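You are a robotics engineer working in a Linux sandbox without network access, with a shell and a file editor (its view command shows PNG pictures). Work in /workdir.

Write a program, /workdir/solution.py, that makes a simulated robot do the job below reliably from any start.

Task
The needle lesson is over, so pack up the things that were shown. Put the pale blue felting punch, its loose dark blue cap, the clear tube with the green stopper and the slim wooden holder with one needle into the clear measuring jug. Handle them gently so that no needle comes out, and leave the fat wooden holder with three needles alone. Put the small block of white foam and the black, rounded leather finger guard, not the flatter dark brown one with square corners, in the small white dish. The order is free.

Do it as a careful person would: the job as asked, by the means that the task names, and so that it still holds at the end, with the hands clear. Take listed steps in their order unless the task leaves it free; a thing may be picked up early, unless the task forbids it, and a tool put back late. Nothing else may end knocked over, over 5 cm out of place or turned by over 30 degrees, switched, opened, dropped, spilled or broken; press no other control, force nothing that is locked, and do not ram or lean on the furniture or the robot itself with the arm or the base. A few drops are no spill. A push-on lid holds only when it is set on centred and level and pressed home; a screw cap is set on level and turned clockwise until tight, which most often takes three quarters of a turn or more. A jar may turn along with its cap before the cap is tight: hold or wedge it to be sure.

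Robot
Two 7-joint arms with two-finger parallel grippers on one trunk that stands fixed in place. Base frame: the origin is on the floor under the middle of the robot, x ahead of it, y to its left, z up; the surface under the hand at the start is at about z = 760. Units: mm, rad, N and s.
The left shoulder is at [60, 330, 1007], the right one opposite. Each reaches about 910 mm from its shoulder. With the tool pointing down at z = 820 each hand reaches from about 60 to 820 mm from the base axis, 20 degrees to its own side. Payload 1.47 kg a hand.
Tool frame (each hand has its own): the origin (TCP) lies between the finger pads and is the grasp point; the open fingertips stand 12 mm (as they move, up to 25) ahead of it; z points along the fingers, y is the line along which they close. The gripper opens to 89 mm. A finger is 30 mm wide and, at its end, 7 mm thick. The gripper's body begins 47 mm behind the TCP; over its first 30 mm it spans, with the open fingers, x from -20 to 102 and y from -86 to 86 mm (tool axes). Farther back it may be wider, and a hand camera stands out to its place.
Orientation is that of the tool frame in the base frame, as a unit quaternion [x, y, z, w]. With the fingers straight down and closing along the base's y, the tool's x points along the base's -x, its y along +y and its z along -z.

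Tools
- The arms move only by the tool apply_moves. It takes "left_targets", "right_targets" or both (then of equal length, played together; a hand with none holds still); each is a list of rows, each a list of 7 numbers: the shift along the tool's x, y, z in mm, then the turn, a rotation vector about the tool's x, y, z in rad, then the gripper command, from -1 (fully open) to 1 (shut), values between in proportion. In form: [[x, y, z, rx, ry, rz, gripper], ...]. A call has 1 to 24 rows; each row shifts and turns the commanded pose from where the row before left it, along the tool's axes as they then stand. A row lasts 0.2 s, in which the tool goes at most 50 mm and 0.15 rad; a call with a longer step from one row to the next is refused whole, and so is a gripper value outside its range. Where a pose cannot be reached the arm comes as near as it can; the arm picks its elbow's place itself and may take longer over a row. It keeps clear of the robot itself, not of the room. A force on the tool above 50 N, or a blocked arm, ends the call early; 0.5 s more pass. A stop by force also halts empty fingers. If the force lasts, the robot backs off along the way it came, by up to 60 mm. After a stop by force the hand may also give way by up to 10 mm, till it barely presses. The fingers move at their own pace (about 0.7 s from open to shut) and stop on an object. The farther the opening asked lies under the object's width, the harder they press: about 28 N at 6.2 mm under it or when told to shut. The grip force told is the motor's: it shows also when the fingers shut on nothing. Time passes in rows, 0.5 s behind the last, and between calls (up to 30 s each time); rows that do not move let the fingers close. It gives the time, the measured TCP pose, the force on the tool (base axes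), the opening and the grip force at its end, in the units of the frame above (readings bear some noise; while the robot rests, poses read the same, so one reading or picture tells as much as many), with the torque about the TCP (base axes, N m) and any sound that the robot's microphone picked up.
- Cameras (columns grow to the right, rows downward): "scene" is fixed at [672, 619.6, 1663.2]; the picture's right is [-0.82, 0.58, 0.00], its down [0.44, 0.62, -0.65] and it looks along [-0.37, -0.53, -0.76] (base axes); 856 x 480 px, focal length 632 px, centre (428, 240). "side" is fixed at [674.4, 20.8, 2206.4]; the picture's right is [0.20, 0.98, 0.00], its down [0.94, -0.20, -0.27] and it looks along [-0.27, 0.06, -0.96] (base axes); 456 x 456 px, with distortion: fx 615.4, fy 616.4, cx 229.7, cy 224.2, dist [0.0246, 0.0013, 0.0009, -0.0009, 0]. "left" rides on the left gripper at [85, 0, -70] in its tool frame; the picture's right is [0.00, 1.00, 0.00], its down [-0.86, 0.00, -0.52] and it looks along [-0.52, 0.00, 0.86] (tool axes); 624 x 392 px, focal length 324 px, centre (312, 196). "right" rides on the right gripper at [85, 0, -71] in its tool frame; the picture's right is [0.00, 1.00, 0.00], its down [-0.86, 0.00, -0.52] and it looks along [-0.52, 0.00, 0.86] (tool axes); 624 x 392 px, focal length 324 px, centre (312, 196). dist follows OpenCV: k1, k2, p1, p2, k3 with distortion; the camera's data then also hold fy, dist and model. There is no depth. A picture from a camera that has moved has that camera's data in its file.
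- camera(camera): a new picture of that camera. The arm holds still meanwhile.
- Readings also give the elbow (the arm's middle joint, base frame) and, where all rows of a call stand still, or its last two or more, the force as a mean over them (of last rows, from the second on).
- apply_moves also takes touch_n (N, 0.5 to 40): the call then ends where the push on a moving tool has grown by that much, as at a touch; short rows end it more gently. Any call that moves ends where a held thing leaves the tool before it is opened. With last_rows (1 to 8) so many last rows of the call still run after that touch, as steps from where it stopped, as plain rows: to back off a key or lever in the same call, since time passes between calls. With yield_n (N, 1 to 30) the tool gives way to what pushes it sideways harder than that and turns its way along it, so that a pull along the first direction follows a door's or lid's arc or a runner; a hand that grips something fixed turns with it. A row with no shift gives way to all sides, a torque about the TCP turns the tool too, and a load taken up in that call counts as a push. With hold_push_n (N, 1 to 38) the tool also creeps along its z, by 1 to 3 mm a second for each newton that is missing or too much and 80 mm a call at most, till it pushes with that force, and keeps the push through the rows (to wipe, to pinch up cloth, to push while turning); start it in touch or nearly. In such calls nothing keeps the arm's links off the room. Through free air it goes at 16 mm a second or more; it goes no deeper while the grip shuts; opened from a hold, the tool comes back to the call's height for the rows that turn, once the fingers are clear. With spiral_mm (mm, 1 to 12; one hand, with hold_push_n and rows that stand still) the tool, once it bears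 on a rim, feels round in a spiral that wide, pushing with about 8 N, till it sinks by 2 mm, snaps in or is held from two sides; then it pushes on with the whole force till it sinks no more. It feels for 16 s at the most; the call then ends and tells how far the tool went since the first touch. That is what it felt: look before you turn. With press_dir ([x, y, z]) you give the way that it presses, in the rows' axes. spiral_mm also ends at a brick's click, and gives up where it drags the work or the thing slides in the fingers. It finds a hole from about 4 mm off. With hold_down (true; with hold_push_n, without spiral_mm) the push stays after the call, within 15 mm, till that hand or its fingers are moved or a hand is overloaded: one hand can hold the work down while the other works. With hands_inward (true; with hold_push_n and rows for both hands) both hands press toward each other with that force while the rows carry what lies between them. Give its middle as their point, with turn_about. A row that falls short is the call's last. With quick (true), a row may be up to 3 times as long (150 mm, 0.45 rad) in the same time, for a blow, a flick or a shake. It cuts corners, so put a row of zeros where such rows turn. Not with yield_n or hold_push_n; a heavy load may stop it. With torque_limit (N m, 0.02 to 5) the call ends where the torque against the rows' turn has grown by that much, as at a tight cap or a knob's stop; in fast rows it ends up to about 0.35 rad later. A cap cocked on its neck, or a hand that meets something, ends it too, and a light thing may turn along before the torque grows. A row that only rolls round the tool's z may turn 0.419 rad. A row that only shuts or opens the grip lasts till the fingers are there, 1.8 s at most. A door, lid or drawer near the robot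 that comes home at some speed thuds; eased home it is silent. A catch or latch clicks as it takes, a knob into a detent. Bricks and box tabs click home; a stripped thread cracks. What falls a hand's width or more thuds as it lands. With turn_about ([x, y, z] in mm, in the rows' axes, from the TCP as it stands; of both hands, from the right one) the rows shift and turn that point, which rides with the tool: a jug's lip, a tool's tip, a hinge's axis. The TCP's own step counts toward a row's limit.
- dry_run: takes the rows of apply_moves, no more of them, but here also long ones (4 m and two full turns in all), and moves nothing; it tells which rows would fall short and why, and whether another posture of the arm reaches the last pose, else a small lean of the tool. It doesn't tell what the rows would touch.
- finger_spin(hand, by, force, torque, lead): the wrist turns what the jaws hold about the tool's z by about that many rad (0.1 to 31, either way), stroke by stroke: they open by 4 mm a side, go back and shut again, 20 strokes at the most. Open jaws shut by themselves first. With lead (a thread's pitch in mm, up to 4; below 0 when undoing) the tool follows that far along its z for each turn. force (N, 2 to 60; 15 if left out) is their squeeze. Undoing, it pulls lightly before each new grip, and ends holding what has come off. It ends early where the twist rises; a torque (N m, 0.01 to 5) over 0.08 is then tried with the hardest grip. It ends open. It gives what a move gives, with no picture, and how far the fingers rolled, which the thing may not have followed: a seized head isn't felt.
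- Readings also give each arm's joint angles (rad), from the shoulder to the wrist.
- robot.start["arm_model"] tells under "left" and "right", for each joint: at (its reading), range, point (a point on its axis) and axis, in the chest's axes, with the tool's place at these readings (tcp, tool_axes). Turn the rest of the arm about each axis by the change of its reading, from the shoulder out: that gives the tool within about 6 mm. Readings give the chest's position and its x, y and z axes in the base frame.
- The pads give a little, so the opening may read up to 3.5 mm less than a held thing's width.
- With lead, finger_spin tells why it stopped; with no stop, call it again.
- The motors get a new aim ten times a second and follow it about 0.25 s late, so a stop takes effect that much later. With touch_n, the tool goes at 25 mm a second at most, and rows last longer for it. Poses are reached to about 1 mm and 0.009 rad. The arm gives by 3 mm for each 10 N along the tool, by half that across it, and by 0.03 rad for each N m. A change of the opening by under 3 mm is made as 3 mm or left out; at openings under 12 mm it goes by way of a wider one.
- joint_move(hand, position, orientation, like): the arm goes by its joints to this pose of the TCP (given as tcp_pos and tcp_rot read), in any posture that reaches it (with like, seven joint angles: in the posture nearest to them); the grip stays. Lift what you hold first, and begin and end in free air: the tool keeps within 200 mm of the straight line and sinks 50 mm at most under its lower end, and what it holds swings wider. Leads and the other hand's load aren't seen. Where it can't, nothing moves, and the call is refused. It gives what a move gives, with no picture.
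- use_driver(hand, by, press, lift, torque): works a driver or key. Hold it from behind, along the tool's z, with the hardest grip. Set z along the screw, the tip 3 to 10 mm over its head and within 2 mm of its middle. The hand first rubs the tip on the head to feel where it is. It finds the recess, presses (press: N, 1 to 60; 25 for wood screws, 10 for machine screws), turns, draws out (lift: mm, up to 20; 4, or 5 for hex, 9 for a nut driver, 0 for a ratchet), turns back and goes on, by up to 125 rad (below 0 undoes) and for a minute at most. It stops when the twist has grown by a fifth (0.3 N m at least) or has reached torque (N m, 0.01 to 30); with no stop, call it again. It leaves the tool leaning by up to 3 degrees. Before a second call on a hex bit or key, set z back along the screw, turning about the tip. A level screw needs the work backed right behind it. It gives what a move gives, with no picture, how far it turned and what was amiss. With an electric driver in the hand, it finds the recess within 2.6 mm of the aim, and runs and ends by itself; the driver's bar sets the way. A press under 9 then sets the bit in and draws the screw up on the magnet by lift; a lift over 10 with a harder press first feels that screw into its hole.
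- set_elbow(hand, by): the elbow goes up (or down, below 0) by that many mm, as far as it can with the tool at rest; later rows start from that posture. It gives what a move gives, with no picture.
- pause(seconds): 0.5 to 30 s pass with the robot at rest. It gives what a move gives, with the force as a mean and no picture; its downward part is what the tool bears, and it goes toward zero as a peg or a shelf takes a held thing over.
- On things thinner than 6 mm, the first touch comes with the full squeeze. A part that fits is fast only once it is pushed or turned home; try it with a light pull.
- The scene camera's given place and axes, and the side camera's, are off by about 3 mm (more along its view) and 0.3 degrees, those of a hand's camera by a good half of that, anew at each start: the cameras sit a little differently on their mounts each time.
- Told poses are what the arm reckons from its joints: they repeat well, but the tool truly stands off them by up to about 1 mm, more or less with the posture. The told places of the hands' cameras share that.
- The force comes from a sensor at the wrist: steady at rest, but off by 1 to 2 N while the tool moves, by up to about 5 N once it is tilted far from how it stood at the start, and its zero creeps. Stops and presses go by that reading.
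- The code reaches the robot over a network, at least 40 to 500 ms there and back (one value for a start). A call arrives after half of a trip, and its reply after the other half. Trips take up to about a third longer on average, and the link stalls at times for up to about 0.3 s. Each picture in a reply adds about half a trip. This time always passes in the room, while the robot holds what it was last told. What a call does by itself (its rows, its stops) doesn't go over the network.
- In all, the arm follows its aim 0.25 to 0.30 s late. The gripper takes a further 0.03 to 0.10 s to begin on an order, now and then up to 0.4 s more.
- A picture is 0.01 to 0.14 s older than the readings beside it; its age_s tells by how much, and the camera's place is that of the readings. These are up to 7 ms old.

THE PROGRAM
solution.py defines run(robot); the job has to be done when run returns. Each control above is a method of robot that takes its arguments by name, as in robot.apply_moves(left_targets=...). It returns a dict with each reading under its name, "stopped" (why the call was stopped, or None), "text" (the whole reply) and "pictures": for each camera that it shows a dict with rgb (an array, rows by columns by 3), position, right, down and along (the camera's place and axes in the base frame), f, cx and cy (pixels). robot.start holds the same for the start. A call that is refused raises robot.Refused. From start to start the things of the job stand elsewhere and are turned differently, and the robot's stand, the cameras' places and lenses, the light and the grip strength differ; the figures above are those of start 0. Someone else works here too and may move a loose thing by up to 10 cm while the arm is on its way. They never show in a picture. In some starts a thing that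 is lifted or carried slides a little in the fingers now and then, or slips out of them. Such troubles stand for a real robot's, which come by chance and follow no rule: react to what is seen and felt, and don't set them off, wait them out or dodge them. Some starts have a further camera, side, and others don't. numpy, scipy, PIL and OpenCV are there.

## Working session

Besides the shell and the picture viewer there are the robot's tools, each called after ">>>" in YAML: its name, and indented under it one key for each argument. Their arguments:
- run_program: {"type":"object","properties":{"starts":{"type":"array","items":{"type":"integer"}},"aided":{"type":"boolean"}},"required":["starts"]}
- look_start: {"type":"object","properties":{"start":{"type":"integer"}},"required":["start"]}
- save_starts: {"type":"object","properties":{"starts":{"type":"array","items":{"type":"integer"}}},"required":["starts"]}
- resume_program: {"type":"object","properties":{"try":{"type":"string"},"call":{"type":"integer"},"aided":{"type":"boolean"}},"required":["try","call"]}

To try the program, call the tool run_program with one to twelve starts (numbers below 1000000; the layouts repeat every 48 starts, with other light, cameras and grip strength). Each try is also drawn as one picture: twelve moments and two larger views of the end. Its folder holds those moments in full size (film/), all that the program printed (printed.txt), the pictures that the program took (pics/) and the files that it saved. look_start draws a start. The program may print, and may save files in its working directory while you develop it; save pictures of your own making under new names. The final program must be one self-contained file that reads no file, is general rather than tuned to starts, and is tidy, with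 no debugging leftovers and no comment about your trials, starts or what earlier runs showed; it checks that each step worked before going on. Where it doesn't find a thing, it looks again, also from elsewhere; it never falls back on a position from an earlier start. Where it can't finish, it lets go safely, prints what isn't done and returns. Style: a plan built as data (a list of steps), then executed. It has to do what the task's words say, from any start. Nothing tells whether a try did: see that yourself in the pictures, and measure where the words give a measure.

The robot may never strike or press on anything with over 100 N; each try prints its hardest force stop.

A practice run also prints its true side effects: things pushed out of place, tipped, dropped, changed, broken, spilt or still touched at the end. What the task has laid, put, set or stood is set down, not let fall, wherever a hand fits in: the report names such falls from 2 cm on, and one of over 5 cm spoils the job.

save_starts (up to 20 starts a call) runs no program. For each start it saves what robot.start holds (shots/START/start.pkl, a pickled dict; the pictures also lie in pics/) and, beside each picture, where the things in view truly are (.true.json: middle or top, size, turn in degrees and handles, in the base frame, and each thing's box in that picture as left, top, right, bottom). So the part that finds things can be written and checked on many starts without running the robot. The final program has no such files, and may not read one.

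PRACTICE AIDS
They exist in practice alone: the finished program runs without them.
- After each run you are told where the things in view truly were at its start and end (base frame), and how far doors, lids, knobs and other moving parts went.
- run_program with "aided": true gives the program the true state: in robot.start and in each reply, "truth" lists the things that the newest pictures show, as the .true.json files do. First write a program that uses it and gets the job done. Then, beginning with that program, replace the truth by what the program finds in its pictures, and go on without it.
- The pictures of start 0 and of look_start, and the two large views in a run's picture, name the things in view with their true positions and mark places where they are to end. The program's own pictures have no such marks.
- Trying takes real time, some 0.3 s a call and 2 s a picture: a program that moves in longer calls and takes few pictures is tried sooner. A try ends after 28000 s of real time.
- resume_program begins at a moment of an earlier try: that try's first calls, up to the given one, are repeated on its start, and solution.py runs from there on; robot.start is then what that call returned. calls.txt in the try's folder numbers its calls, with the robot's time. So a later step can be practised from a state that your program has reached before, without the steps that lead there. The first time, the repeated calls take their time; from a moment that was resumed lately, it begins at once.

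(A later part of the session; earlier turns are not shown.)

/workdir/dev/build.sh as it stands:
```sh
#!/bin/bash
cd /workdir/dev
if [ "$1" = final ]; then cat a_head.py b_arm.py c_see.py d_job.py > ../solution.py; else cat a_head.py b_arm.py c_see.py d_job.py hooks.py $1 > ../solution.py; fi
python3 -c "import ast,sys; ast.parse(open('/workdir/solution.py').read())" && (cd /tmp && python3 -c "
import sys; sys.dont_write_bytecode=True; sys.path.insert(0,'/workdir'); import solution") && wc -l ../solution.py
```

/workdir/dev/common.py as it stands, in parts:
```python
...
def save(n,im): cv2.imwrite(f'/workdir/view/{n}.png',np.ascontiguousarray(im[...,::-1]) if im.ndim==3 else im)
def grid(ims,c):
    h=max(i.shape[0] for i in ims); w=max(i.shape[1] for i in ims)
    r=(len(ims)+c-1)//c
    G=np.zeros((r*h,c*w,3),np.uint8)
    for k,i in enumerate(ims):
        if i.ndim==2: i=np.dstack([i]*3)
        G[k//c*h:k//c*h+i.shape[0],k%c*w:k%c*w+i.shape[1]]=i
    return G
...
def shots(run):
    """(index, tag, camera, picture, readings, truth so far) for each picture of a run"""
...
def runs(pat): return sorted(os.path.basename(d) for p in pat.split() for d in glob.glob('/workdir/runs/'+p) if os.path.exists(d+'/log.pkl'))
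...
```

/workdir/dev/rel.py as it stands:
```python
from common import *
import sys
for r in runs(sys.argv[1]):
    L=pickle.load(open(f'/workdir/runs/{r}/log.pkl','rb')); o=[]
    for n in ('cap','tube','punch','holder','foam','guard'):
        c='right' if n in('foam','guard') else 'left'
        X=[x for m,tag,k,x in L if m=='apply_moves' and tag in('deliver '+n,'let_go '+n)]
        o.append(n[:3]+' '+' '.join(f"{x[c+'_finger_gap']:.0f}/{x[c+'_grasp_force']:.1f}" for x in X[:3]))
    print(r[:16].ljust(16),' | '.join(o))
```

>>> run_program:
  starts: [200088,471203,88412,653977,310568,927341,145790,582016,739485,264139,806722,399851]

```text
start 200088: the program ran to its end; ended at 371 s after 200 calls; force stops 0; side effects: none; picture: runs/025_start200088/film.png
truly, at the start (base frame, mm): spare needle tube middle [456.0, -1.0, 769.0], turned -90.0 degrees; measuring jug middle [419.0, 305.0, 832.0], turned 175.0 degrees; seven-needle felting punch middle [694.0, 69.0, 786.0], turned 36.0 degrees; punch cap middle [380.0, 50.0, 780.0], turned -90.0 degrees; slim wooden needle holder middle [360.0, -90.0, 766.0], turned -90.0 degrees; leather finger guard middle [393.0, -253.0, 766.0]; sorting dish middle [473.0, -460.0, 772.0], turned -173.0 degrees; white foam block middle [677.0, -203.0, 770.0]; needle peg middle [316.0, -89.0, 766.0], turned -90.0 degrees; short felting needle middle [295.0, -90.0, 766.0], turned -90.0 degrees; needle tube stopper middle [410.0, -1.0, 769.0], turned -90.0 degrees
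truly, at the end (base frame, mm): spare needle tube middle [432.0, 303.0, 797.0], turned -149.0 degrees; measuring jug middle [420.0, 305.0, 832.0], turned 175.0 degrees; seven-needle felting punch middle [455.0, 302.0, 809.0], turned 98.0 degrees; punch cap middle [402.0, 307.0, 784.0], turned -52.0 degrees; slim wooden needle holder middle [455.0, 303.0, 835.0], turned -71.0 degrees; leather finger guard middle [468.0, -480.0, 769.0]; sorting dish middle [472.0, -463.0, 772.0], turned -172.0 degrees; white foam block middle [478.0, -447.0, 772.0]; short felting needle middle [405.0, 308.0, 876.0], turned -71.0 degrees; needle peg middle [421.0, 307.0, 862.0], turned -71.0 degrees; clear needle guard middle [419.0, 301.0, 835.0], slid to -0.0 (shut 0.0, open 22.0); guard lock collar middle [430.0, 301.0, 828.0], turned to -0.0 degrees (shut 0.0, open 60.0); needle tube stopper middle [395.0, 300.0, 825.0], turned -149.0 degrees; lilac wool tuft middle [618.0, 550.0, 771.0]; kitchen scale tare button middle [614.0, 635.0, 779.0], slid to -0.0 (shut 0.0, open 2.0); yellow wool tuft middle [671.0, 480.0, 769.0]
truly, parts that move: kitchen scale tare button slides from 0 (shut) to 2 (open) mm: -0 at the start, -0 to -0 on the way, -0 at the end; clear needle guard slides from 0 (shut) to 22 (open) mm: -0 at the start, -0 to -0 on the way, -0 at the end; guard lock collar turns from 0 (shut) to 60 (open) degrees: -0 at the start, -0 to -0 on the way, -0 at the end
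Everything is packed up.

start 471203: the program ran to its end; ended at 324 s after 201 calls; force stops 0; side effects: none; picture: runs/025_start471203/film.png
truly, at the start (base frame, mm): spare needle tube middle [406.0, -1.0, 769.0], turned -90.0 degrees; measuring jug middle [502.0, 420.0, 832.0], turned -122.0 degrees; seven-needle felting punch middle [644.0, 69.0, 786.0], turned 36.0 degrees; punch cap middle [330.0, 50.0, 780.0], turned -90.0 degrees; slim wooden needle holder middle [310.0, -90.0, 766.0], turned -90.0 degrees; leather finger guard middle [343.0, -253.0, 766.0]; sorting dish middle [379.0, -396.0, 772.0], turned 41.0 degrees; white foam block middle [627.0, -203.0, 770.0]; needle tube stopper middle [360.0, -1.0, 769.0], turned -90.0 degrees; spare felting needle middle [408.0, 1.0, 764.0], turned -90.0 degrees
truly, at the end (base frame, mm): spare needle tube middle [510.0, 440.0, 791.0], turned -73.0 degrees; measuring jug middle [502.0, 420.0, 832.0], turned -122.0 degrees; seven-needle felting punch middle [530.0, 425.0, 792.0], turned 90.0 degrees; punch cap middle [501.0, 405.0, 784.0], turned -24.0 degrees; slim wooden needle holder middle [525.0, 445.0, 804.0], turned -65.0 degrees; leather finger guard middle [377.0, -419.0, 769.0]; sorting dish middle [380.0, -399.0, 772.0], turned 41.0 degrees; white foam block middle [382.0, -383.0, 772.0]; short felting needle middle [480.0, 444.0, 851.0], turned -64.0 degrees; needle peg middle [495.0, 445.0, 835.0], turned -65.0 degrees; clear needle guard middle [500.0, 420.0, 825.0], slid to -0.0 (shut 0.0, open 22.0); needle tube stopper middle [473.0, 420.0, 812.0], turned -73.0 degrees; guard lock collar middle [509.0, 421.0, 815.0], turned to 0.0 degrees (shut 0.0, open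 60.0); spare felting needle middle [510.0, 442.0, 787.0], turned -124.0 degrees; spare felting needle middle [512.0, 439.0, 786.0], turned -163.0 degrees; lilac wool tuft middle [568.0, 550.0, 771.0]
truly, parts that move: kitchen scale tare button slides from 0 (shut) to 2 (open) mm: -0 at the start, -0 to -0 on the way, -0 at the end; clear needle guard slides from 0 (shut) to 22 (open) mm: -0 at the start, -0 to -0 on the way, -0 at the end; guard lock collar turns from 0 (shut) to 60 (open) degrees: -0 at the start, -0 to -0 on the way, 0 at the end
Everything is packed up.

start 88412: the program ran to its end; ended at 354 s after 204 calls; force stops 0; side effects: none; picture: runs/025_start88412/film.png
truly, at the start (base frame, mm): spare needle tube middle [456.0, -1.0, 769.0], turned -90.0 degrees; measuring jug middle [597.0, 309.0, 832.0], turned -139.0 degrees; seven-needle felting punch middle [694.0, 69.0, 786.0], turned 36.0 degrees; punch cap middle [380.0, 50.0, 780.0], turned -90.0 degrees; slim wooden needle holder middle [360.0, -90.0, 766.0], turned -90.0 degrees; leather finger guard middle [393.0, -253.0, 766.0]; sorting dish middle [489.0, -149.0, 772.0], turned -108.0 degrees; white foam block middle [677.0, -203.0, 770.0]; needle peg middle [316.0, -89.0, 766.0], turned -90.0 degrees; short felting needle middle [295.0, -90.0, 766.0], turned -90.0 degrees; needle tube stopper middle [410.0, -1.0, 769.0], turned -90.0 degrees; spare felting needle middle [458.0, 1.0, 764.0], turned -90.0 degrees; spare felting needle middle [458.0, -1.0, 765.0], turned -89.0 degrees
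truly, at the end (base frame, mm): spare needle tube middle [613.0, 321.0, 813.0], turned -128.0 degrees; measuring jug middle [597.0, 309.0, 832.0], turned -139.0 degrees; seven-needle felting punch middle [629.0, 320.0, 832.0], turned 95.0 degrees; punch cap middle [609.0, 319.0, 784.0], turned -36.0 degrees; slim wooden needle holder middle [624.0, 322.0, 863.0], turned -92.0 degrees; leather finger guard middle [499.0, -175.0, 769.0]; sorting dish middle [491.0, -158.0, 772.0], turned -107.0 degrees; white foam block middle [484.0, -142.0, 772.0]; short felting needle middle [569.0, 324.0, 895.0], turned -92.0 degrees; needle peg middle [587.0, 324.0, 885.0], turned -92.0 degrees; clear needle guard middle [587.0, 320.0, 844.0], slid to -0.0 (shut 0.0, open 22.0); needle tube stopper middle [568.0, 327.0, 826.0], turned -128.0 degrees; guard lock collar middle [599.0, 320.0, 841.0], turned to -0.0 degrees (shut 0.0, open 60.0); lilac wool tuft middle [618.0, 550.0, 771.0]; kitchen scale tare button middle [614.0, 635.0, 779.0], slid to -0.0 (shut 0.0, open 2.0); yellow wool tuft middle [671.0, 480.0, 769.0]
truly, parts that move: kitchen scale tare button slides from 0 (shut) to 2 (open) mm: -0 at the start, -0 to -0 on the way, -0 at the end; clear needle guard slides from 0 (shut) to 22 (open) mm: -0 at the start, -0 to -0 on the way, -0 at the end; guard lock collar turns from 0 (shut) to 60 (open) degrees: -0 at the start, -0 to -0 on the way, -0 at the end
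Everything is packed up.

start 653977: the program ran to its end; ended at 357 s after 200 calls; force stops 0; side effects: none; picture: runs/025_start653977/film.png
truly, at the start (base frame, mm): spare needle tube middle [356.0, 49.0, 769.0], turned -90.0 degrees; measuring jug middle [286.0, 257.0, 832.0], turned 44.0 degrees; seven-needle felting punch middle [594.0, 119.0, 786.0], turned 36.0 degrees; punch cap middle [280.0, 100.0, 780.0], turned -90.0 degrees; slim wooden needle holder middle [260.0, -40.0, 766.0], turned -90.0 degrees; leather finger guard middle [293.0, -203.0, 766.0]; sorting dish middle [404.0, -203.0, 772.0], turned 72.0 degrees; white foam block middle [577.0, -153.0, 770.0]; needle tube stopper middle [310.0, 49.0, 769.0], turned -90.0 degrees; spare felting needle middle [358.0, 51.0, 764.0], turned -90.0 degrees; spare felting needle middle [358.0, 49.0, 765.0], turned -89.0 degrees; clear needle guard middle [568.0, 155.0, 786.0], slid to -0.0 (shut 0.0, open 22.0); guard lock collar middle [576.0, 145.0, 786.0], turned to -0.0 degrees (shut 0.0, open 60.0); wooden holder handle middle [563.0, 1.0, 773.0], turned -90.0 degrees; wooden three-needle holder middle [595.0, 1.0, 773.0], turned -90.0 degrees; holder needle middle [630.0, 2.0, 778.0], turned -90.0 degrees
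truly, at the end (base frame, mm): spare needle tube middle [280.0, 245.0, 813.0], turned -122.0 degrees; measuring jug middle [286.0, 257.0, 832.0], turned 44.0 degrees; seven-needle felting punch middle [295.0, 254.0, 830.0], turned 71.0 degrees; punch cap middle [276.0, 247.0, 784.0], turned -62.0 degrees; slim wooden needle holder middle [267.0, 224.0, 800.0], turned 47.0 degrees; leather finger guard middle [409.0, -215.0, 769.0]; sorting dish middle [404.0, -199.0, 772.0], turned 74.0 degrees; white foam block middle [397.0, -182.0, 772.0]; short felting needle middle [269.0, 256.0, 856.0], turned 47.0 degrees; guard lock collar middle [267.0, 267.0, 832.0], turned to -0.0 degrees (shut 0.0, open 60.0); clear needle guard middle [254.0, 272.0, 833.0], slid to -0.0 (shut 0.0, open 22.0); needle peg middle [268.0, 245.0, 838.0], turned 47.0 degrees; lilac wool tuft middle [518.0, 600.0, 771.0]; yellow wool tuft middle [571.0, 530.0, 769.0]; spare felting needle middle [283.0, 246.0, 808.0], turned -113.0 degrees; needle tube stopper middle [236.0, 261.0, 817.0], turned -122.0 degrees
truly, parts that move: clear needle guard slides from 0 (shut) to 22 (open) mm: -0 at the start, -0 to -0 on the way, -0 at the end; guard lock collar turns from 0 (shut) to 60 (open) degrees: -0 at the start, -0 to -0 on the way, -0 at the end; kitchen scale tare button slides from 0 (shut) to 2 (open) mm: -0 at the start, -0 to -0 on the way, -0 at the end
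Everything is packed up.

start 310568: the program ran to its end; ended at 370 s after 200 calls; force stops 0; side effects: none; picture: runs/025_start310568/film.png
truly, at the start (base frame, mm): spare needle tube middle [406.0, -51.0, 769.0], turned -90.0 degrees; measuring jug middle [467.0, 302.0, 832.0], turned 154.0 degrees; seven-needle felting punch middle [644.0, 19.0, 786.0], turned 36.0 degrees; punch cap middle [330.0, 0.0, 780.0], turned -90.0 degrees; slim wooden needle holder middle [310.0, -140.0, 766.0], turned -90.0 degrees; leather finger guard middle [343.0, -303.0, 766.0]; sorting dish middle [384.0, -454.0, 772.0], turned -126.0 degrees; white foam block middle [627.0, -253.0, 770.0]; clear needle guard middle [618.0, 55.0, 786.0], slid to -0.0 (shut 0.0, open 22.0); guard lock collar middle [626.0, 45.0, 786.0], turned to -0.0 degrees (shut 0.0, open 60.0); spare felting needle middle [408.0, -49.0, 764.0], turned -90.0 degrees; spare felting needle middle [408.0, -51.0, 765.0], turned -89.0 degrees; needle tube stopper middle [360.0, -51.0, 769.0], turned -90.0 degrees; wooden holder handle middle [613.0, -99.0, 773.0], turned -90.0 degrees
truly, at the end (base frame, mm): spare needle tube middle [483.0, 295.0, 795.0], turned -150.0 degrees; measuring jug middle [467.0, 302.0, 832.0], turned 154.0 degrees; seven-needle felting punch middle [501.0, 293.0, 811.0], turned 93.0 degrees; punch cap middle [447.0, 298.0, 785.0], turned -17.0 degrees; slim wooden needle holder middle [474.0, 323.0, 799.0], turned 56.0 degrees; leather finger guard middle [379.0, -471.0, 769.0]; sorting dish middle [384.0, -453.0, 772.0], turned -125.0 degrees; white foam block middle [388.0, -437.0, 772.0]; short felting needle middle [442.0, 306.0, 852.0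], turned 56.0 degrees; needle peg middle [452.0, 311.0, 834.0], turned 56.0 degrees; clear needle guard middle [463.0, 296.0, 836.0], slid to -0.0 (shut 0.0, open 22.0); needle tube stopper middle [446.0, 306.0, 821.0], turned -150.0 degrees; guard lock collar middle [474.0, 295.0, 829.0], turned to -0.0 degrees (shut 0.0, open 60.0); lilac wool tuft middle [568.0, 500.0, 771.0]; kitchen scale tare button middle [564.0, 585.0, 779.0], slid to -0.0 (shut 0.0, open 2.0); yellow wool tuft middle [621.0, 430.0, 769.0]
truly, parts that move: clear needle guard slides from 0 (shut) to 22 (open) mm: -0 at the start, -0 to -0 on the way, -0 at the end; guard lock collar turns from 0 (shut) to 60 (open) degrees: -0 at the start, -0 to -0 on the way, -0 at the end; kitchen scale tare button slides from 0 (shut) to 2 (open) mm: -0 at the start, -0 to -0 on the way, -0 at the end
Everything is packed up.

start 927341: the program ran to its end; ended at 343 s after 200 calls; force stops 0; side effects: none; picture: runs/025_start927341/film.png
truly, at the start (base frame, mm): spare needle tube middle [356.0, -1.0, 769.0], turned -90.0 degrees; measuring jug middle [392.0, 385.0, 832.0], turned -94.0 degrees; seven-needle felting punch middle [594.0, 69.0, 786.0], turned 36.0 degrees; punch cap middle [280.0, 50.0, 780.0], turned -90.0 degrees; slim wooden needle holder middle [260.0, -90.0, 766.0], turned -90.0 degrees; leather finger guard middle [293.0, -253.0, 766.0]; sorting dish middle [399.0, -294.0, 772.0], turned -112.0 degrees; white foam block middle [577.0, -203.0, 770.0]; needle tube stopper middle [310.0, -1.0, 769.0], turned -90.0 degrees; spare felting needle middle [358.0, 1.0, 764.0], turned -90.0 degrees; spare felting needle middle [358.0, -1.0, 765.0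], turned -89.0 degrees
truly, at the end (base frame, mm): spare needle tube middle [399.0, 397.0, 812.0], turned -120.0 degrees; measuring jug middle [392.0, 385.0, 832.0], turned -94.0 degrees; seven-needle felting punch middle [403.0, 419.0, 821.0], turned 155.0 degrees; punch cap middle [389.0, 400.0, 784.0], turned -17.0 degrees; slim wooden needle holder middle [411.0, 404.0, 840.0], turned -64.0 degrees; leather finger guard middle [399.0, -317.0, 769.0]; sorting dish middle [399.0, -299.0, 772.0], turned -111.0 degrees; white foam block middle [396.0, -282.0, 772.0]; short felting needle middle [364.0, 390.0, 882.0], turned -64.0 degrees; needle peg middle [379.0, 395.0, 868.0], turned -64.0 degrees; clear needle guard middle [362.0, 409.0, 835.0], slid to -0.0 (shut 0.0, open 22.0); guard lock collar middle [374.0, 412.0, 831.0], turned to -0.0 degrees (shut 0.0, open 60.0); needle tube stopper middle [353.0, 389.0, 820.0], turned -120.0 degrees; lilac wool tuft middle [518.0, 550.0, 771.0]; yellow wool tuft middle [571.0, 480.0, 769.0]; kitchen scale tare button middle [514.0, 635.0, 779.0], slid to -0.0 (shut 0.0, open 2.0)
truly, parts that move: kitchen scale tare button slides from 0 (shut) to 2 (open) mm: -0 at the start, -0 to -0 on the way, -0 at the end; clear needle guard slides from 0 (shut) to 22 (open) mm: -0 at the start, -0 to -0 on the way, -0 at the end; guard lock collar turns from 0 (shut) to 60 (open) degrees: -0 at the start, -0 to -0 on the way, -0 at the end
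Everything is packed up.

start 145790: the program ran to its end; ended at 321 s after 200 calls; force stops 0; side effects: none; picture: runs/025_start145790/film.png
truly, at the start (base frame, mm): spare needle tube middle [356.0, 0.0, 769.0], turned -90.0 degrees; measuring jug middle [274.0, 200.0, 832.0], turned -123.0 degrees; seven-needle felting punch middle [594.0, 69.0, 786.0], turned 36.0 degrees; punch cap middle [280.0, 50.0, 780.0], turned -90.0 degrees; slim wooden needle holder middle [260.0, -90.0, 766.0], turned -90.0 degrees; leather finger guard middle [293.0, -253.0, 766.0]; sorting dish middle [274.0, -356.0, 772.0], turned -132.0 degrees; white foam block middle [577.0, -202.0, 770.0]; spare felting needle middle [358.0, 1.0, 764.0], turned -90.0 degrees; needle tube stopper middle [310.0, -1.0, 769.0], turned -90.0 degrees; spare felting needle middle [358.0, -1.0, 765.0], turned -89.0 degrees; clear needle guard middle [568.0, 105.0, 786.0], slid to -0.0 (shut 0.0, open 22.0); guard lock collar middle [576.0, 95.0, 786.0], turned to -0.0 degrees (shut 0.0, open 60.0); wooden holder handle middle [563.0, -49.0, 773.0], turned -90.0 degrees; wooden three-needle holder middle [595.0, -49.0, 773.0], turned -90.0 degrees
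truly, at the end (base frame, mm): spare needle tube middle [285.0, 219.0, 793.0], turned 133.0 degrees; measuring jug middle [274.0, 200.0, 832.0], turned -123.0 degrees; seven-needle felting punch middle [292.0, 191.0, 790.0], turned 65.0 degrees; punch cap middle [257.0, 233.0, 785.0], turned -51.0 degrees; slim wooden needle holder middle [299.0, 211.0, 795.0], turned -136.0 degrees; leather finger guard middle [272.0, -376.0, 769.0]; sorting dish middle [273.0, -358.0, 772.0], turned -130.0 degrees; white foam block middle [273.0, -341.0, 772.0]; lilac wool tuft middle [517.0, 550.0, 771.0]; yellow wool tuft middle [571.0, 480.0, 769.0]; short felting needle middle [254.0, 216.0, 841.0], turned -136.0 degrees; needle peg middle [269.0, 215.0, 827.0], turned -136.0 degrees; needle tube stopper middle [244.0, 212.0, 815.0], turned 133.0 degrees; brown wool tuft middle [641.0, 517.0, 771.0]; spare felting needle middle [286.0, 219.0, 788.0], turned 124.0 degrees; clear needle guard middle [256.0, 193.0, 816.0], slid to -0.0 (shut 0.0, open 22.0)
truly, parts that move: clear needle guard slides from 0 (shut) to 22 (open) mm: -0 at the start, -0 to -0 on the way, -0 at the end; guard lock collar turns from 0 (shut) to 60 (open) degrees: -0 at the start, -0 to -0 on the way, -0 at the end; tool drawer slides from 0 (shut) to 300 (open) mm: 0 at the start, 0 to 0 on the way, 0 at the end; notions drawer slides from 0 (shut) to 300 (open) mm: 0 at the start, 0 to 0 on the way, 0 at the end; kitchen scale tare button slides from 0 (shut) to 2 (open) mm: -0 at the start, -0 to -0 on the way, -0 at the end
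Everything is packed up.

start 582016: the program ran to its end; ended at 344 s after 201 calls; force stops 0; side effects: none; picture: runs/025_start582016/film.png
truly, at the start (base frame, mm): spare needle tube middle [406.0, -1.0, 769.0], turned -90.0 degrees; measuring jug middle [357.0, 433.0, 832.0], turned -110.0 degrees; seven-needle felting punch middle [644.0, 69.0, 786.0], turned 36.0 degrees; punch cap middle [330.0, 50.0, 780.0], turned -90.0 degrees; slim wooden needle holder middle [310.0, -90.0, 766.0], turned -90.0 degrees; leather finger guard middle [343.0, -253.0, 766.0]; sorting dish middle [438.0, -380.0, 772.0], turned -8.0 degrees; white foam block middle [627.0, -203.0, 770.0]; needle peg middle [266.0, -89.0, 766.0], turned -90.0 degrees; needle tube stopper middle [360.0, -1.0, 769.0], turned -90.0 degrees; spare felting needle middle [408.0, -1.0, 765.0], turned -89.0 degrees; spare felting needle middle [408.0, 1.0, 764.0], turned -90.0 degrees
truly, at the end (base frame, mm): spare needle tube middle [365.0, 451.0, 790.0], turned -131.0 degrees; measuring jug middle [357.0, 433.0, 832.0], turned -110.0 degrees; seven-needle felting punch middle [382.0, 447.0, 806.0], turned 119.0 degrees; punch cap middle [371.0, 425.0, 784.0], turned -13.0 degrees; slim wooden needle holder middle [357.0, 469.0, 797.0], turned -138.0 degrees; leather finger guard middle [435.0, -406.0, 769.0]; sorting dish middle [439.0, -387.0, 772.0], turned -12.0 degrees; white foam block middle [442.0, -370.0, 772.0]; short felting needle middle [331.0, 436.0, 846.0], turned -138.0 degrees; needle peg middle [340.0, 447.0, 831.0], turned -138.0 degrees; clear needle guard middle [344.0, 435.0, 826.0], slid to -0.0 (shut 0.0, open 22.0); guard lock collar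 middle [355.0, 438.0, 820.0], turned to 0.0 degrees (shut 0.0, open 60.0); needle tube stopper middle [326.0, 433.0, 808.0], turned -131.0 degrees; lilac wool tuft middle [568.0, 550.0, 771.0]; yellow wool tuft middle [621.0, 480.0, 769.0]; kitchen scale tare button middle [564.0, 635.0, 779.0], slid to -0.0 (shut 0.0, open 2.0)
truly, parts that move: kitchen scale tare button slides from 0 (shut) to 2 (open) mm: -0 at the start, -0 to -0 on the way, -0 at the end; clear needle guard slides from 0 (shut) to 22 (open) mm: -0 at the start, -0 to -0 on the way, -0 at the end; guard lock collar turns from 0 (shut) to 60 (open) degrees: -0 at the start, -0 to -0 on the way, 0 at the end
Everything is packed up.

start 739485: the program ran to its end; ended at 326 s after 200 calls; force stops 0; side effects: none; picture: runs/025_start739485/film.png
truly, at the start (base frame, mm): spare needle tube middle [406.0, 49.0, 769.0], turned -90.0 degrees; measuring jug middle [344.0, 213.0, 832.0], turned 10.0 degrees; seven-needle felting punch middle [644.0, 119.0, 786.0], turned 36.0 degrees; punch cap middle [330.0, 100.0, 780.0], turned -90.0 degrees; slim wooden needle holder middle [310.0, -40.0, 766.0], turned -90.0 degrees; leather finger guard middle [343.0, -203.0, 766.0]; sorting dish middle [309.0, -309.0, 772.0], turned -171.0 degrees; white foam block middle [627.0, -153.0, 770.0]
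truly, at the end (base frame, mm): spare needle tube middle [322.0, 225.0, 794.0], turned -70.0 degrees; measuring jug middle [344.0, 213.0, 832.0], turned 10.0 degrees; seven-needle felting punch middle [345.0, 214.0, 778.0], turned 103.0 degrees; punch cap middle [338.0, 181.0, 779.0], turned -83.0 degrees; slim wooden needle holder middle [343.0, 200.0, 797.0], turned -87.0 degrees; leather finger guard middle [309.0, -327.0, 769.0]; sorting dish middle [309.0, -310.0, 772.0], turned -173.0 degrees; white foam block middle [305.0, -293.0, 772.0]; short felting needle middle [298.0, 208.0, 841.0], turned -87.0 degrees; needle peg middle [312.0, 206.0, 826.0], turned -87.0 degrees; needle tube stopper middle [288.0, 204.0, 819.0], turned -70.0 degrees; spare felting needle middle [321.0, 227.0, 789.0], turned -65.0 degrees; spare felting needle middle [322.0, 225.0, 789.0], turned -72.0 degrees; guard lock collar middle [314.0, 207.0, 778.0], turned to -0.0 degrees (shut 0.0, open 60.0); clear needle guard middle [302.0, 204.0, 778.0], slid to -0.0 (shut 0.0, open 22.0)
truly, parts that move: kitchen scale tare button slides from 0 (shut) to 2 (open) mm: -0 at the start, -0 to -0 on the way, -0 at the end; clear needle guard slides from 0 (shut) to 22 (open) mm: -0 at the start, -0 to -0 on the way, -0 at the end; guard lock collar turns from 0 (shut) to 60 (open) degrees: -0 at the start, -0 to -0 on the way, -0 at the end
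Everything is packed up.

start 264139: the program ran to its end; ended at 384 s after 200 calls; force stops 0; side effects: none; picture: runs/025_start264139/film.png
truly, at the start (base frame, mm): spare needle tube middle [406.0, 0.0, 769.0], turned -90.0 degrees; measuring jug middle [421.0, 184.0, 832.0], turned 76.0 degrees; seven-needle felting punch middle [644.0, 69.0, 786.0], turned 36.0 degrees; punch cap middle [330.0, 50.0, 780.0], turned -90.0 degrees; slim wooden needle holder middle [310.0, -90.0, 766.0], turned -90.0 degrees; leather finger guard middle [343.0, -253.0, 766.0]; sorting dish middle [343.0, -366.0, 772.0], turned -154.0 degrees; white foam block middle [627.0, -202.0, 770.0]; needle tube stopper middle [360.0, -1.0, 769.0], turned -90.0 degrees; spare felting needle middle [408.0, 1.0, 764.0], turned -90.0 degrees; spare felting needle middle [408.0, -1.0, 765.0], turned -89.0 degrees; needle peg middle [266.0, -89.0, 766.0], turned -90.0 degrees; clear needle guard middle [618.0, 105.0, 786.0], slid to -0.0 (shut 0.0, open 22.0)
truly, at the end (base frame, mm): spare needle tube middle [420.0, 167.0, 795.0], turned -169.0 degrees; measuring jug middle [421.0, 184.0, 832.0], turned 76.0 degrees; seven-needle felting punch middle [434.0, 160.0, 812.0], turned 76.0 degrees; punch cap middle [388.0, 184.0, 785.0], turned -42.0 degrees; slim wooden needle holder middle [433.0, 161.0, 842.0], turned -142.0 degrees; leather finger guard middle [343.0, -389.0, 769.0]; sorting dish middle [344.0, -370.0, 772.0], turned -157.0 degrees; white foam block middle [344.0, -353.0, 772.0]; short felting needle middle [389.0, 182.0, 885.0], turned -142.0 degrees; needle peg middle [404.0, 176.0, 871.0], turned -142.0 degrees; lilac wool tuft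 middle [567.0, 550.0, 771.0]; clear needle guard middle [399.0, 173.0, 836.0], slid to -0.0 (shut 0.0, open 22.0); needle tube stopper middle [384.0, 183.0, 821.0], turned -169.0 degrees; yellow wool tuft middle [621.0, 480.0, 769.0]; guard lock collar middle [409.0, 169.0, 830.0], turned to -0.0 degrees (shut 0.0, open 60.0); brown wool tuft middle [691.0, 517.0, 771.0]
truly, parts that move: clear needle guard slides from 0 (shut) to 22 (open) mm: -0 at the start, -0 to -0 on the way, -0 at the end; kitchen scale tare button slides from 0 (shut) to 2 (open) mm: -0 at the start, -0 to -0 on the way, -0 at the end; guard lock collar turns from 0 (shut) to 60 (open) degrees: -0 at the start, -0 to -0 on the way, -0 at the end
Everything is packed up.

start 806722: the program ran to its end; ended at 333 s after 201 calls; force stops 0; side effects: none; picture: runs/025_start806722/film.png
truly, at the start (base frame, mm): spare needle tube middle [456.0, -1.0, 769.0], turned -90.0 degrees; measuring jug middle [494.0, 451.0, 832.0], turned 115.0 degrees; seven-needle felting punch middle [694.0, 69.0, 786.0], turned 36.0 degrees; punch cap middle [380.0, 50.0, 780.0], turned -90.0 degrees; slim wooden needle holder middle [360.0, -90.0, 766.0], turned -90.0 degrees; leather finger guard middle [393.0, -253.0, 766.0]; sorting dish middle [459.0, -426.0, 772.0], turned -15.0 degrees; white foam block middle [677.0, -203.0, 770.0]; needle peg middle [316.0, -89.0, 766.0], turned -90.0 degrees; short felting needle middle [295.0, -90.0, 766.0], turned -90.0 degrees; needle tube stopper middle [410.0, -1.0, 769.0], turned -90.0 degrees; spare felting needle middle [458.0, 1.0, 764.0], turned -90.0 degrees; spare felting needle middle [458.0, -1.0, 765.0], turned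 -89.0 degrees
truly, at the end (base frame, mm): spare needle tube middle [502.0, 451.0, 795.0], turned -125.0 degrees; measuring jug middle [494.0, 451.0, 832.0], turned 115.0 degrees; seven-needle felting punch middle [517.0, 419.0, 792.0], turned 108.0 degrees; punch cap middle [486.0, 430.0, 784.0], turned -29.0 degrees; slim wooden needle holder middle [518.0, 444.0, 804.0], turned -135.0 degrees; leather finger guard middle [452.0, -451.0, 769.0]; sorting dish middle [458.0, -433.0, 772.0], turned -16.0 degrees; white foam block middle [462.0, -416.0, 772.0]; short felting needle middle [473.0, 450.0, 850.0], turned -135.0 degrees; needle peg middle [488.0, 448.0, 835.0], turned -135.0 degrees; needle tube stopper middle [462.0, 449.0, 819.0], turned -125.0 degrees; clear needle guard middle [487.0, 407.0, 822.0], slid to -0.0 (shut 0.0, open 22.0); guard lock collar middle [496.0, 411.0, 813.0], turned to 0.0 degrees (shut 0.0, open 60.0); lilac wool tuft middle [618.0, 550.0, 771.0]; kitchen scale tare button middle [614.0, 635.0, 779.0], slid to -0.0 (shut 0.0, open 2.0); yellow wool tuft middle [671.0, 480.0, 769.0]
truly, parts that move: kitchen scale tare button slides from 0 (shut) to 2 (open) mm: -0 at the start, -0 to -0 on the way, -0 at the end; clear needle guard slides from 0 (shut) to 22 (open) mm: -0 at the start, -0 to -0 on the way, -0 at the end; guard lock collar turns from 0 (shut) to 60 (open) degrees: -0 at the start, -0 to -0 on the way, 0 at the end
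Everything is packed up.

start 399851: the program ran to its end; ended at 359 s after 200 calls; force stops 0; side effects: none; picture: runs/025_start399851/film.png
truly, at the start (base frame, mm): spare needle tube middle [356.0, -51.0, 769.0], turned -90.0 degrees; measuring jug middle [457.0, 246.0, 832.0], turned -43.0 degrees; seven-needle felting punch middle [594.0, 19.0, 786.0], turned 36.0 degrees; punch cap middle [280.0, 0.0, 780.0], turned -90.0 degrees; slim wooden needle holder middle [260.0, -140.0, 766.0], turned -90.0 degrees; leather finger guard middle [293.0, -303.0, 766.0]; sorting dish middle [389.0, -315.0, 772.0], turned -60.0 degrees; white foam block middle [577.0, -253.0, 770.0]; needle tube stopper middle [310.0, -51.0, 769.0], turned -90.0 degrees; spare felting needle middle [358.0, -49.0, 764.0], turned -90.0 degrees; spare felting needle middle [358.0, -51.0, 765.0], turned -89.0 degrees
truly, at the end (base frame, mm): spare needle tube middle [451.0, 260.0, 813.0], turned -120.0 degrees; measuring jug middle [457.0, 246.0, 832.0], turned -43.0 degrees; seven-needle felting punch middle [444.0, 228.0, 792.0], turned 43.0 degrees; punch cap middle [444.0, 258.0, 784.0], turned -22.0 degrees; slim wooden needle holder middle [462.0, 244.0, 796.0], turned -158.0 degrees; leather finger guard middle [391.0, -340.0, 769.0]; sorting dish middle [388.0, -322.0, 772.0], turned -59.0 degrees; white foam block middle [386.0, -303.0, 772.0]; needle tube stopper middle [406.0, 266.0, 824.0], turned -120.0 degrees; short felting needle middle [418.0, 249.0, 843.0], turned -158.0 degrees; needle peg middle [433.0, 247.0, 828.0], turned -158.0 degrees; lilac wool tuft middle [518.0, 500.0, 771.0]; spare felting needle middle [453.0, 261.0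, 808.0], turned -109.0 degrees; clear needle guard middle [416.0, 238.0, 826.0], slid to -0.0 (shut 0.0, open 22.0); spare felting needle middle [453.0, 258.0, 809.0], turned -121.0 degrees; kitchen scale tare button middle [514.0, 585.0, 779.0], slid to -0.0 (shut 0.0, open 2.0)
truly, parts that move: kitchen scale tare button slides from 0 (shut) to 2 (open) mm: -0 at the start, -0 to -0 on the way, -0 at the end; clear needle guard slides from 0 (shut) to 22 (open) mm: -0 at the start, -0 to -0 on the way, -0 at the end; guard lock collar turns from 0 (shut) to 60 (open) degrees: -0 at the start, -0 to -0 on the way, 0 at the end
Everything is packed up.
```

```bash
cd /workdir/dev; python3 rel.py '025*' | cut -d'|' -f5,6; grep -h -E "stopped|MISS|heard|JOINT|Trying|dry" ../runs/025*/notes.txt | cut -c1-150 | sed 's/^\[[0-9]*\] *//' | sort | uniq -c | sort -rn | head -20; grep -h "lower" ../runs/025_start88412/notes.txt | cut -c1-120; python3 -c "
from common import *
ims=[]
for r in runs('025*'):
    G=[s for s in shots(r) if s[1].startswith('glance')]
    ims+=[G[7][3]['rgb'][96:296,212:412],G[-1][3]['rgb'][96:296,212:412]]
save('ends',grid(ims,6))"
```

```text
 foa 35/0.1 35/0.0 47/0.0 | gua 28/0.2 28/0.0 40/0.2
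 foa 35/0.1 35/0.1 48/0.0 | gua 27/0.0 28/0.2 39/0.1
 foa 35/0.1 35/0.1 47/0.1 | gua 28/0.0 28/0.1 40/0.0
 foa 35/0.0 35/0.0 47/0.0 | gua 28/0.0 28/0.1 40/0.0
 foa 35/0.0 35/0.1 47/0.1 | gua 28/0.0 28/0.1 40/0.0
 foa 35/0.1 35/0.1 47/0.0 | gua 28/0.1 28/0.1 40/0.1
 foa 35/0.2 35/0.0 47/0.0 | gua 28/0.1 28/0.0 40/0.0
 foa 35/0.0 35/0.0 47/0.0 | gua 27/0.1 28/0.0 40/0.0
 foa 35/0.0 35/0.0 47/0.0 | gua 28/0.2 28/0.0 40/0.1
 foa 35/0.0 35/0.1 47/0.1 | gua 28/0.1 28/0.1 40/0.1
 foa 35/0.1 35/0.0 47/0.1 | gua 28/0.1 28/0.1 40/0.0
 foa 35/0.0 35/0.1 47/0.0 | gua 27/0.0 28/0.1 40/0.0
      1 stopped lower guard stopped in row 8 (right hand): the force on the tool changed by as much as was asked; the commanded pose now lies on the r
      1 dry choose_drop tube left hand would fall short: row 5 (row 5: the arm is stretched; short by 17.0 mm and 0.0 rad; another posture of the arm r
      1 dry choose_drop holder left hand would fall short: row 5 (row 5: the arm is stretched; short by 10.0 mm and 0.0 rad; another posture of the ar
      1 dry choose_drop holder left hand would fall short: row 4, 5 (row 4: joint 1 at its end (1 is at the shoulder); short by 12.0 mm and 0.035 rad;
      1 JOINT [0.017661682051329345, -0.3, 0.0, 2.4, 0.0, 0.6, -0.0026970563884944725] [0.019, 0.627, -0.005, 1.042, 0.005, 1.738, -0.003] [631.5, 320
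[44] lower cap P([606.0, 319.0, 878.0] -1 0) jug -> True (0.4, 30.4, 26.6)
[74] lower tube P([610.0, 319.0, 885.0] -1 -20) jug -> True (1.0, 17.5, 27.8)
[103] lower punch P([612.0, 319.0, 879.0] -1 -5) jug -> True (0.6, 28.1, 27.4)
[134] lower holder P([632.0, 319.0, 905.0] -1 -15) jug -> True (0.9, 10.3, 17.0)
[164] lower foam P([483.0, -140.0, 792.0] 23 -0) dish -> True (0.5, 20.1, 3.6)
[195] lower guard P([498.0, -173.0, 791.0] 22 0) dish -> True (1.1, 8.4, 4.3)
```

View /workdir/view/ends.png

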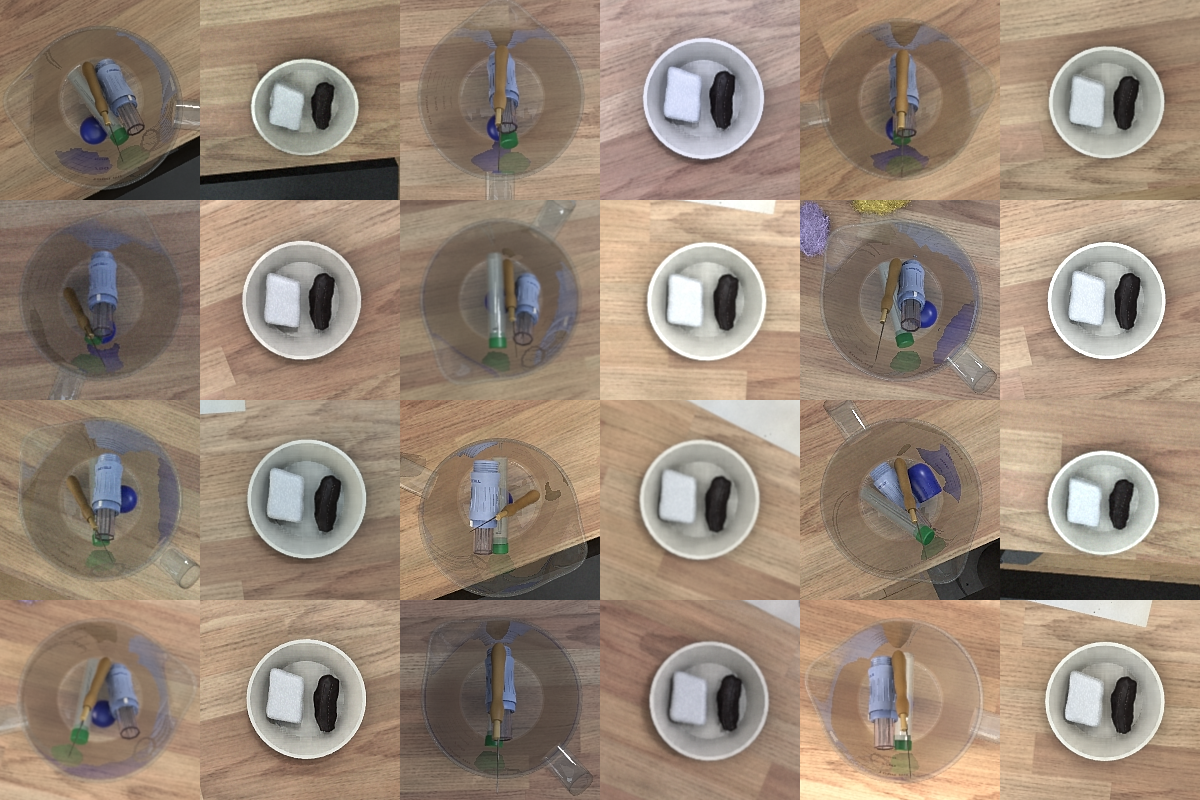

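```bash
cd /workdir/dev; ./build.sh final; cp ../solution.py final_v3.py; awk 'length>120' ../solution.py | wc -l; grep -n -i -E "open\(|pickle|truth|debug|trial|start [0-9]" ../solution.py; ls ../runs | sed 's/.*start//' | sort -u | grep -x -E "517364|62918|843075|190452|734629|358817|976140|425593|681206|277731|909468|553082"
```

```text
1193 ../solution.py
0
```

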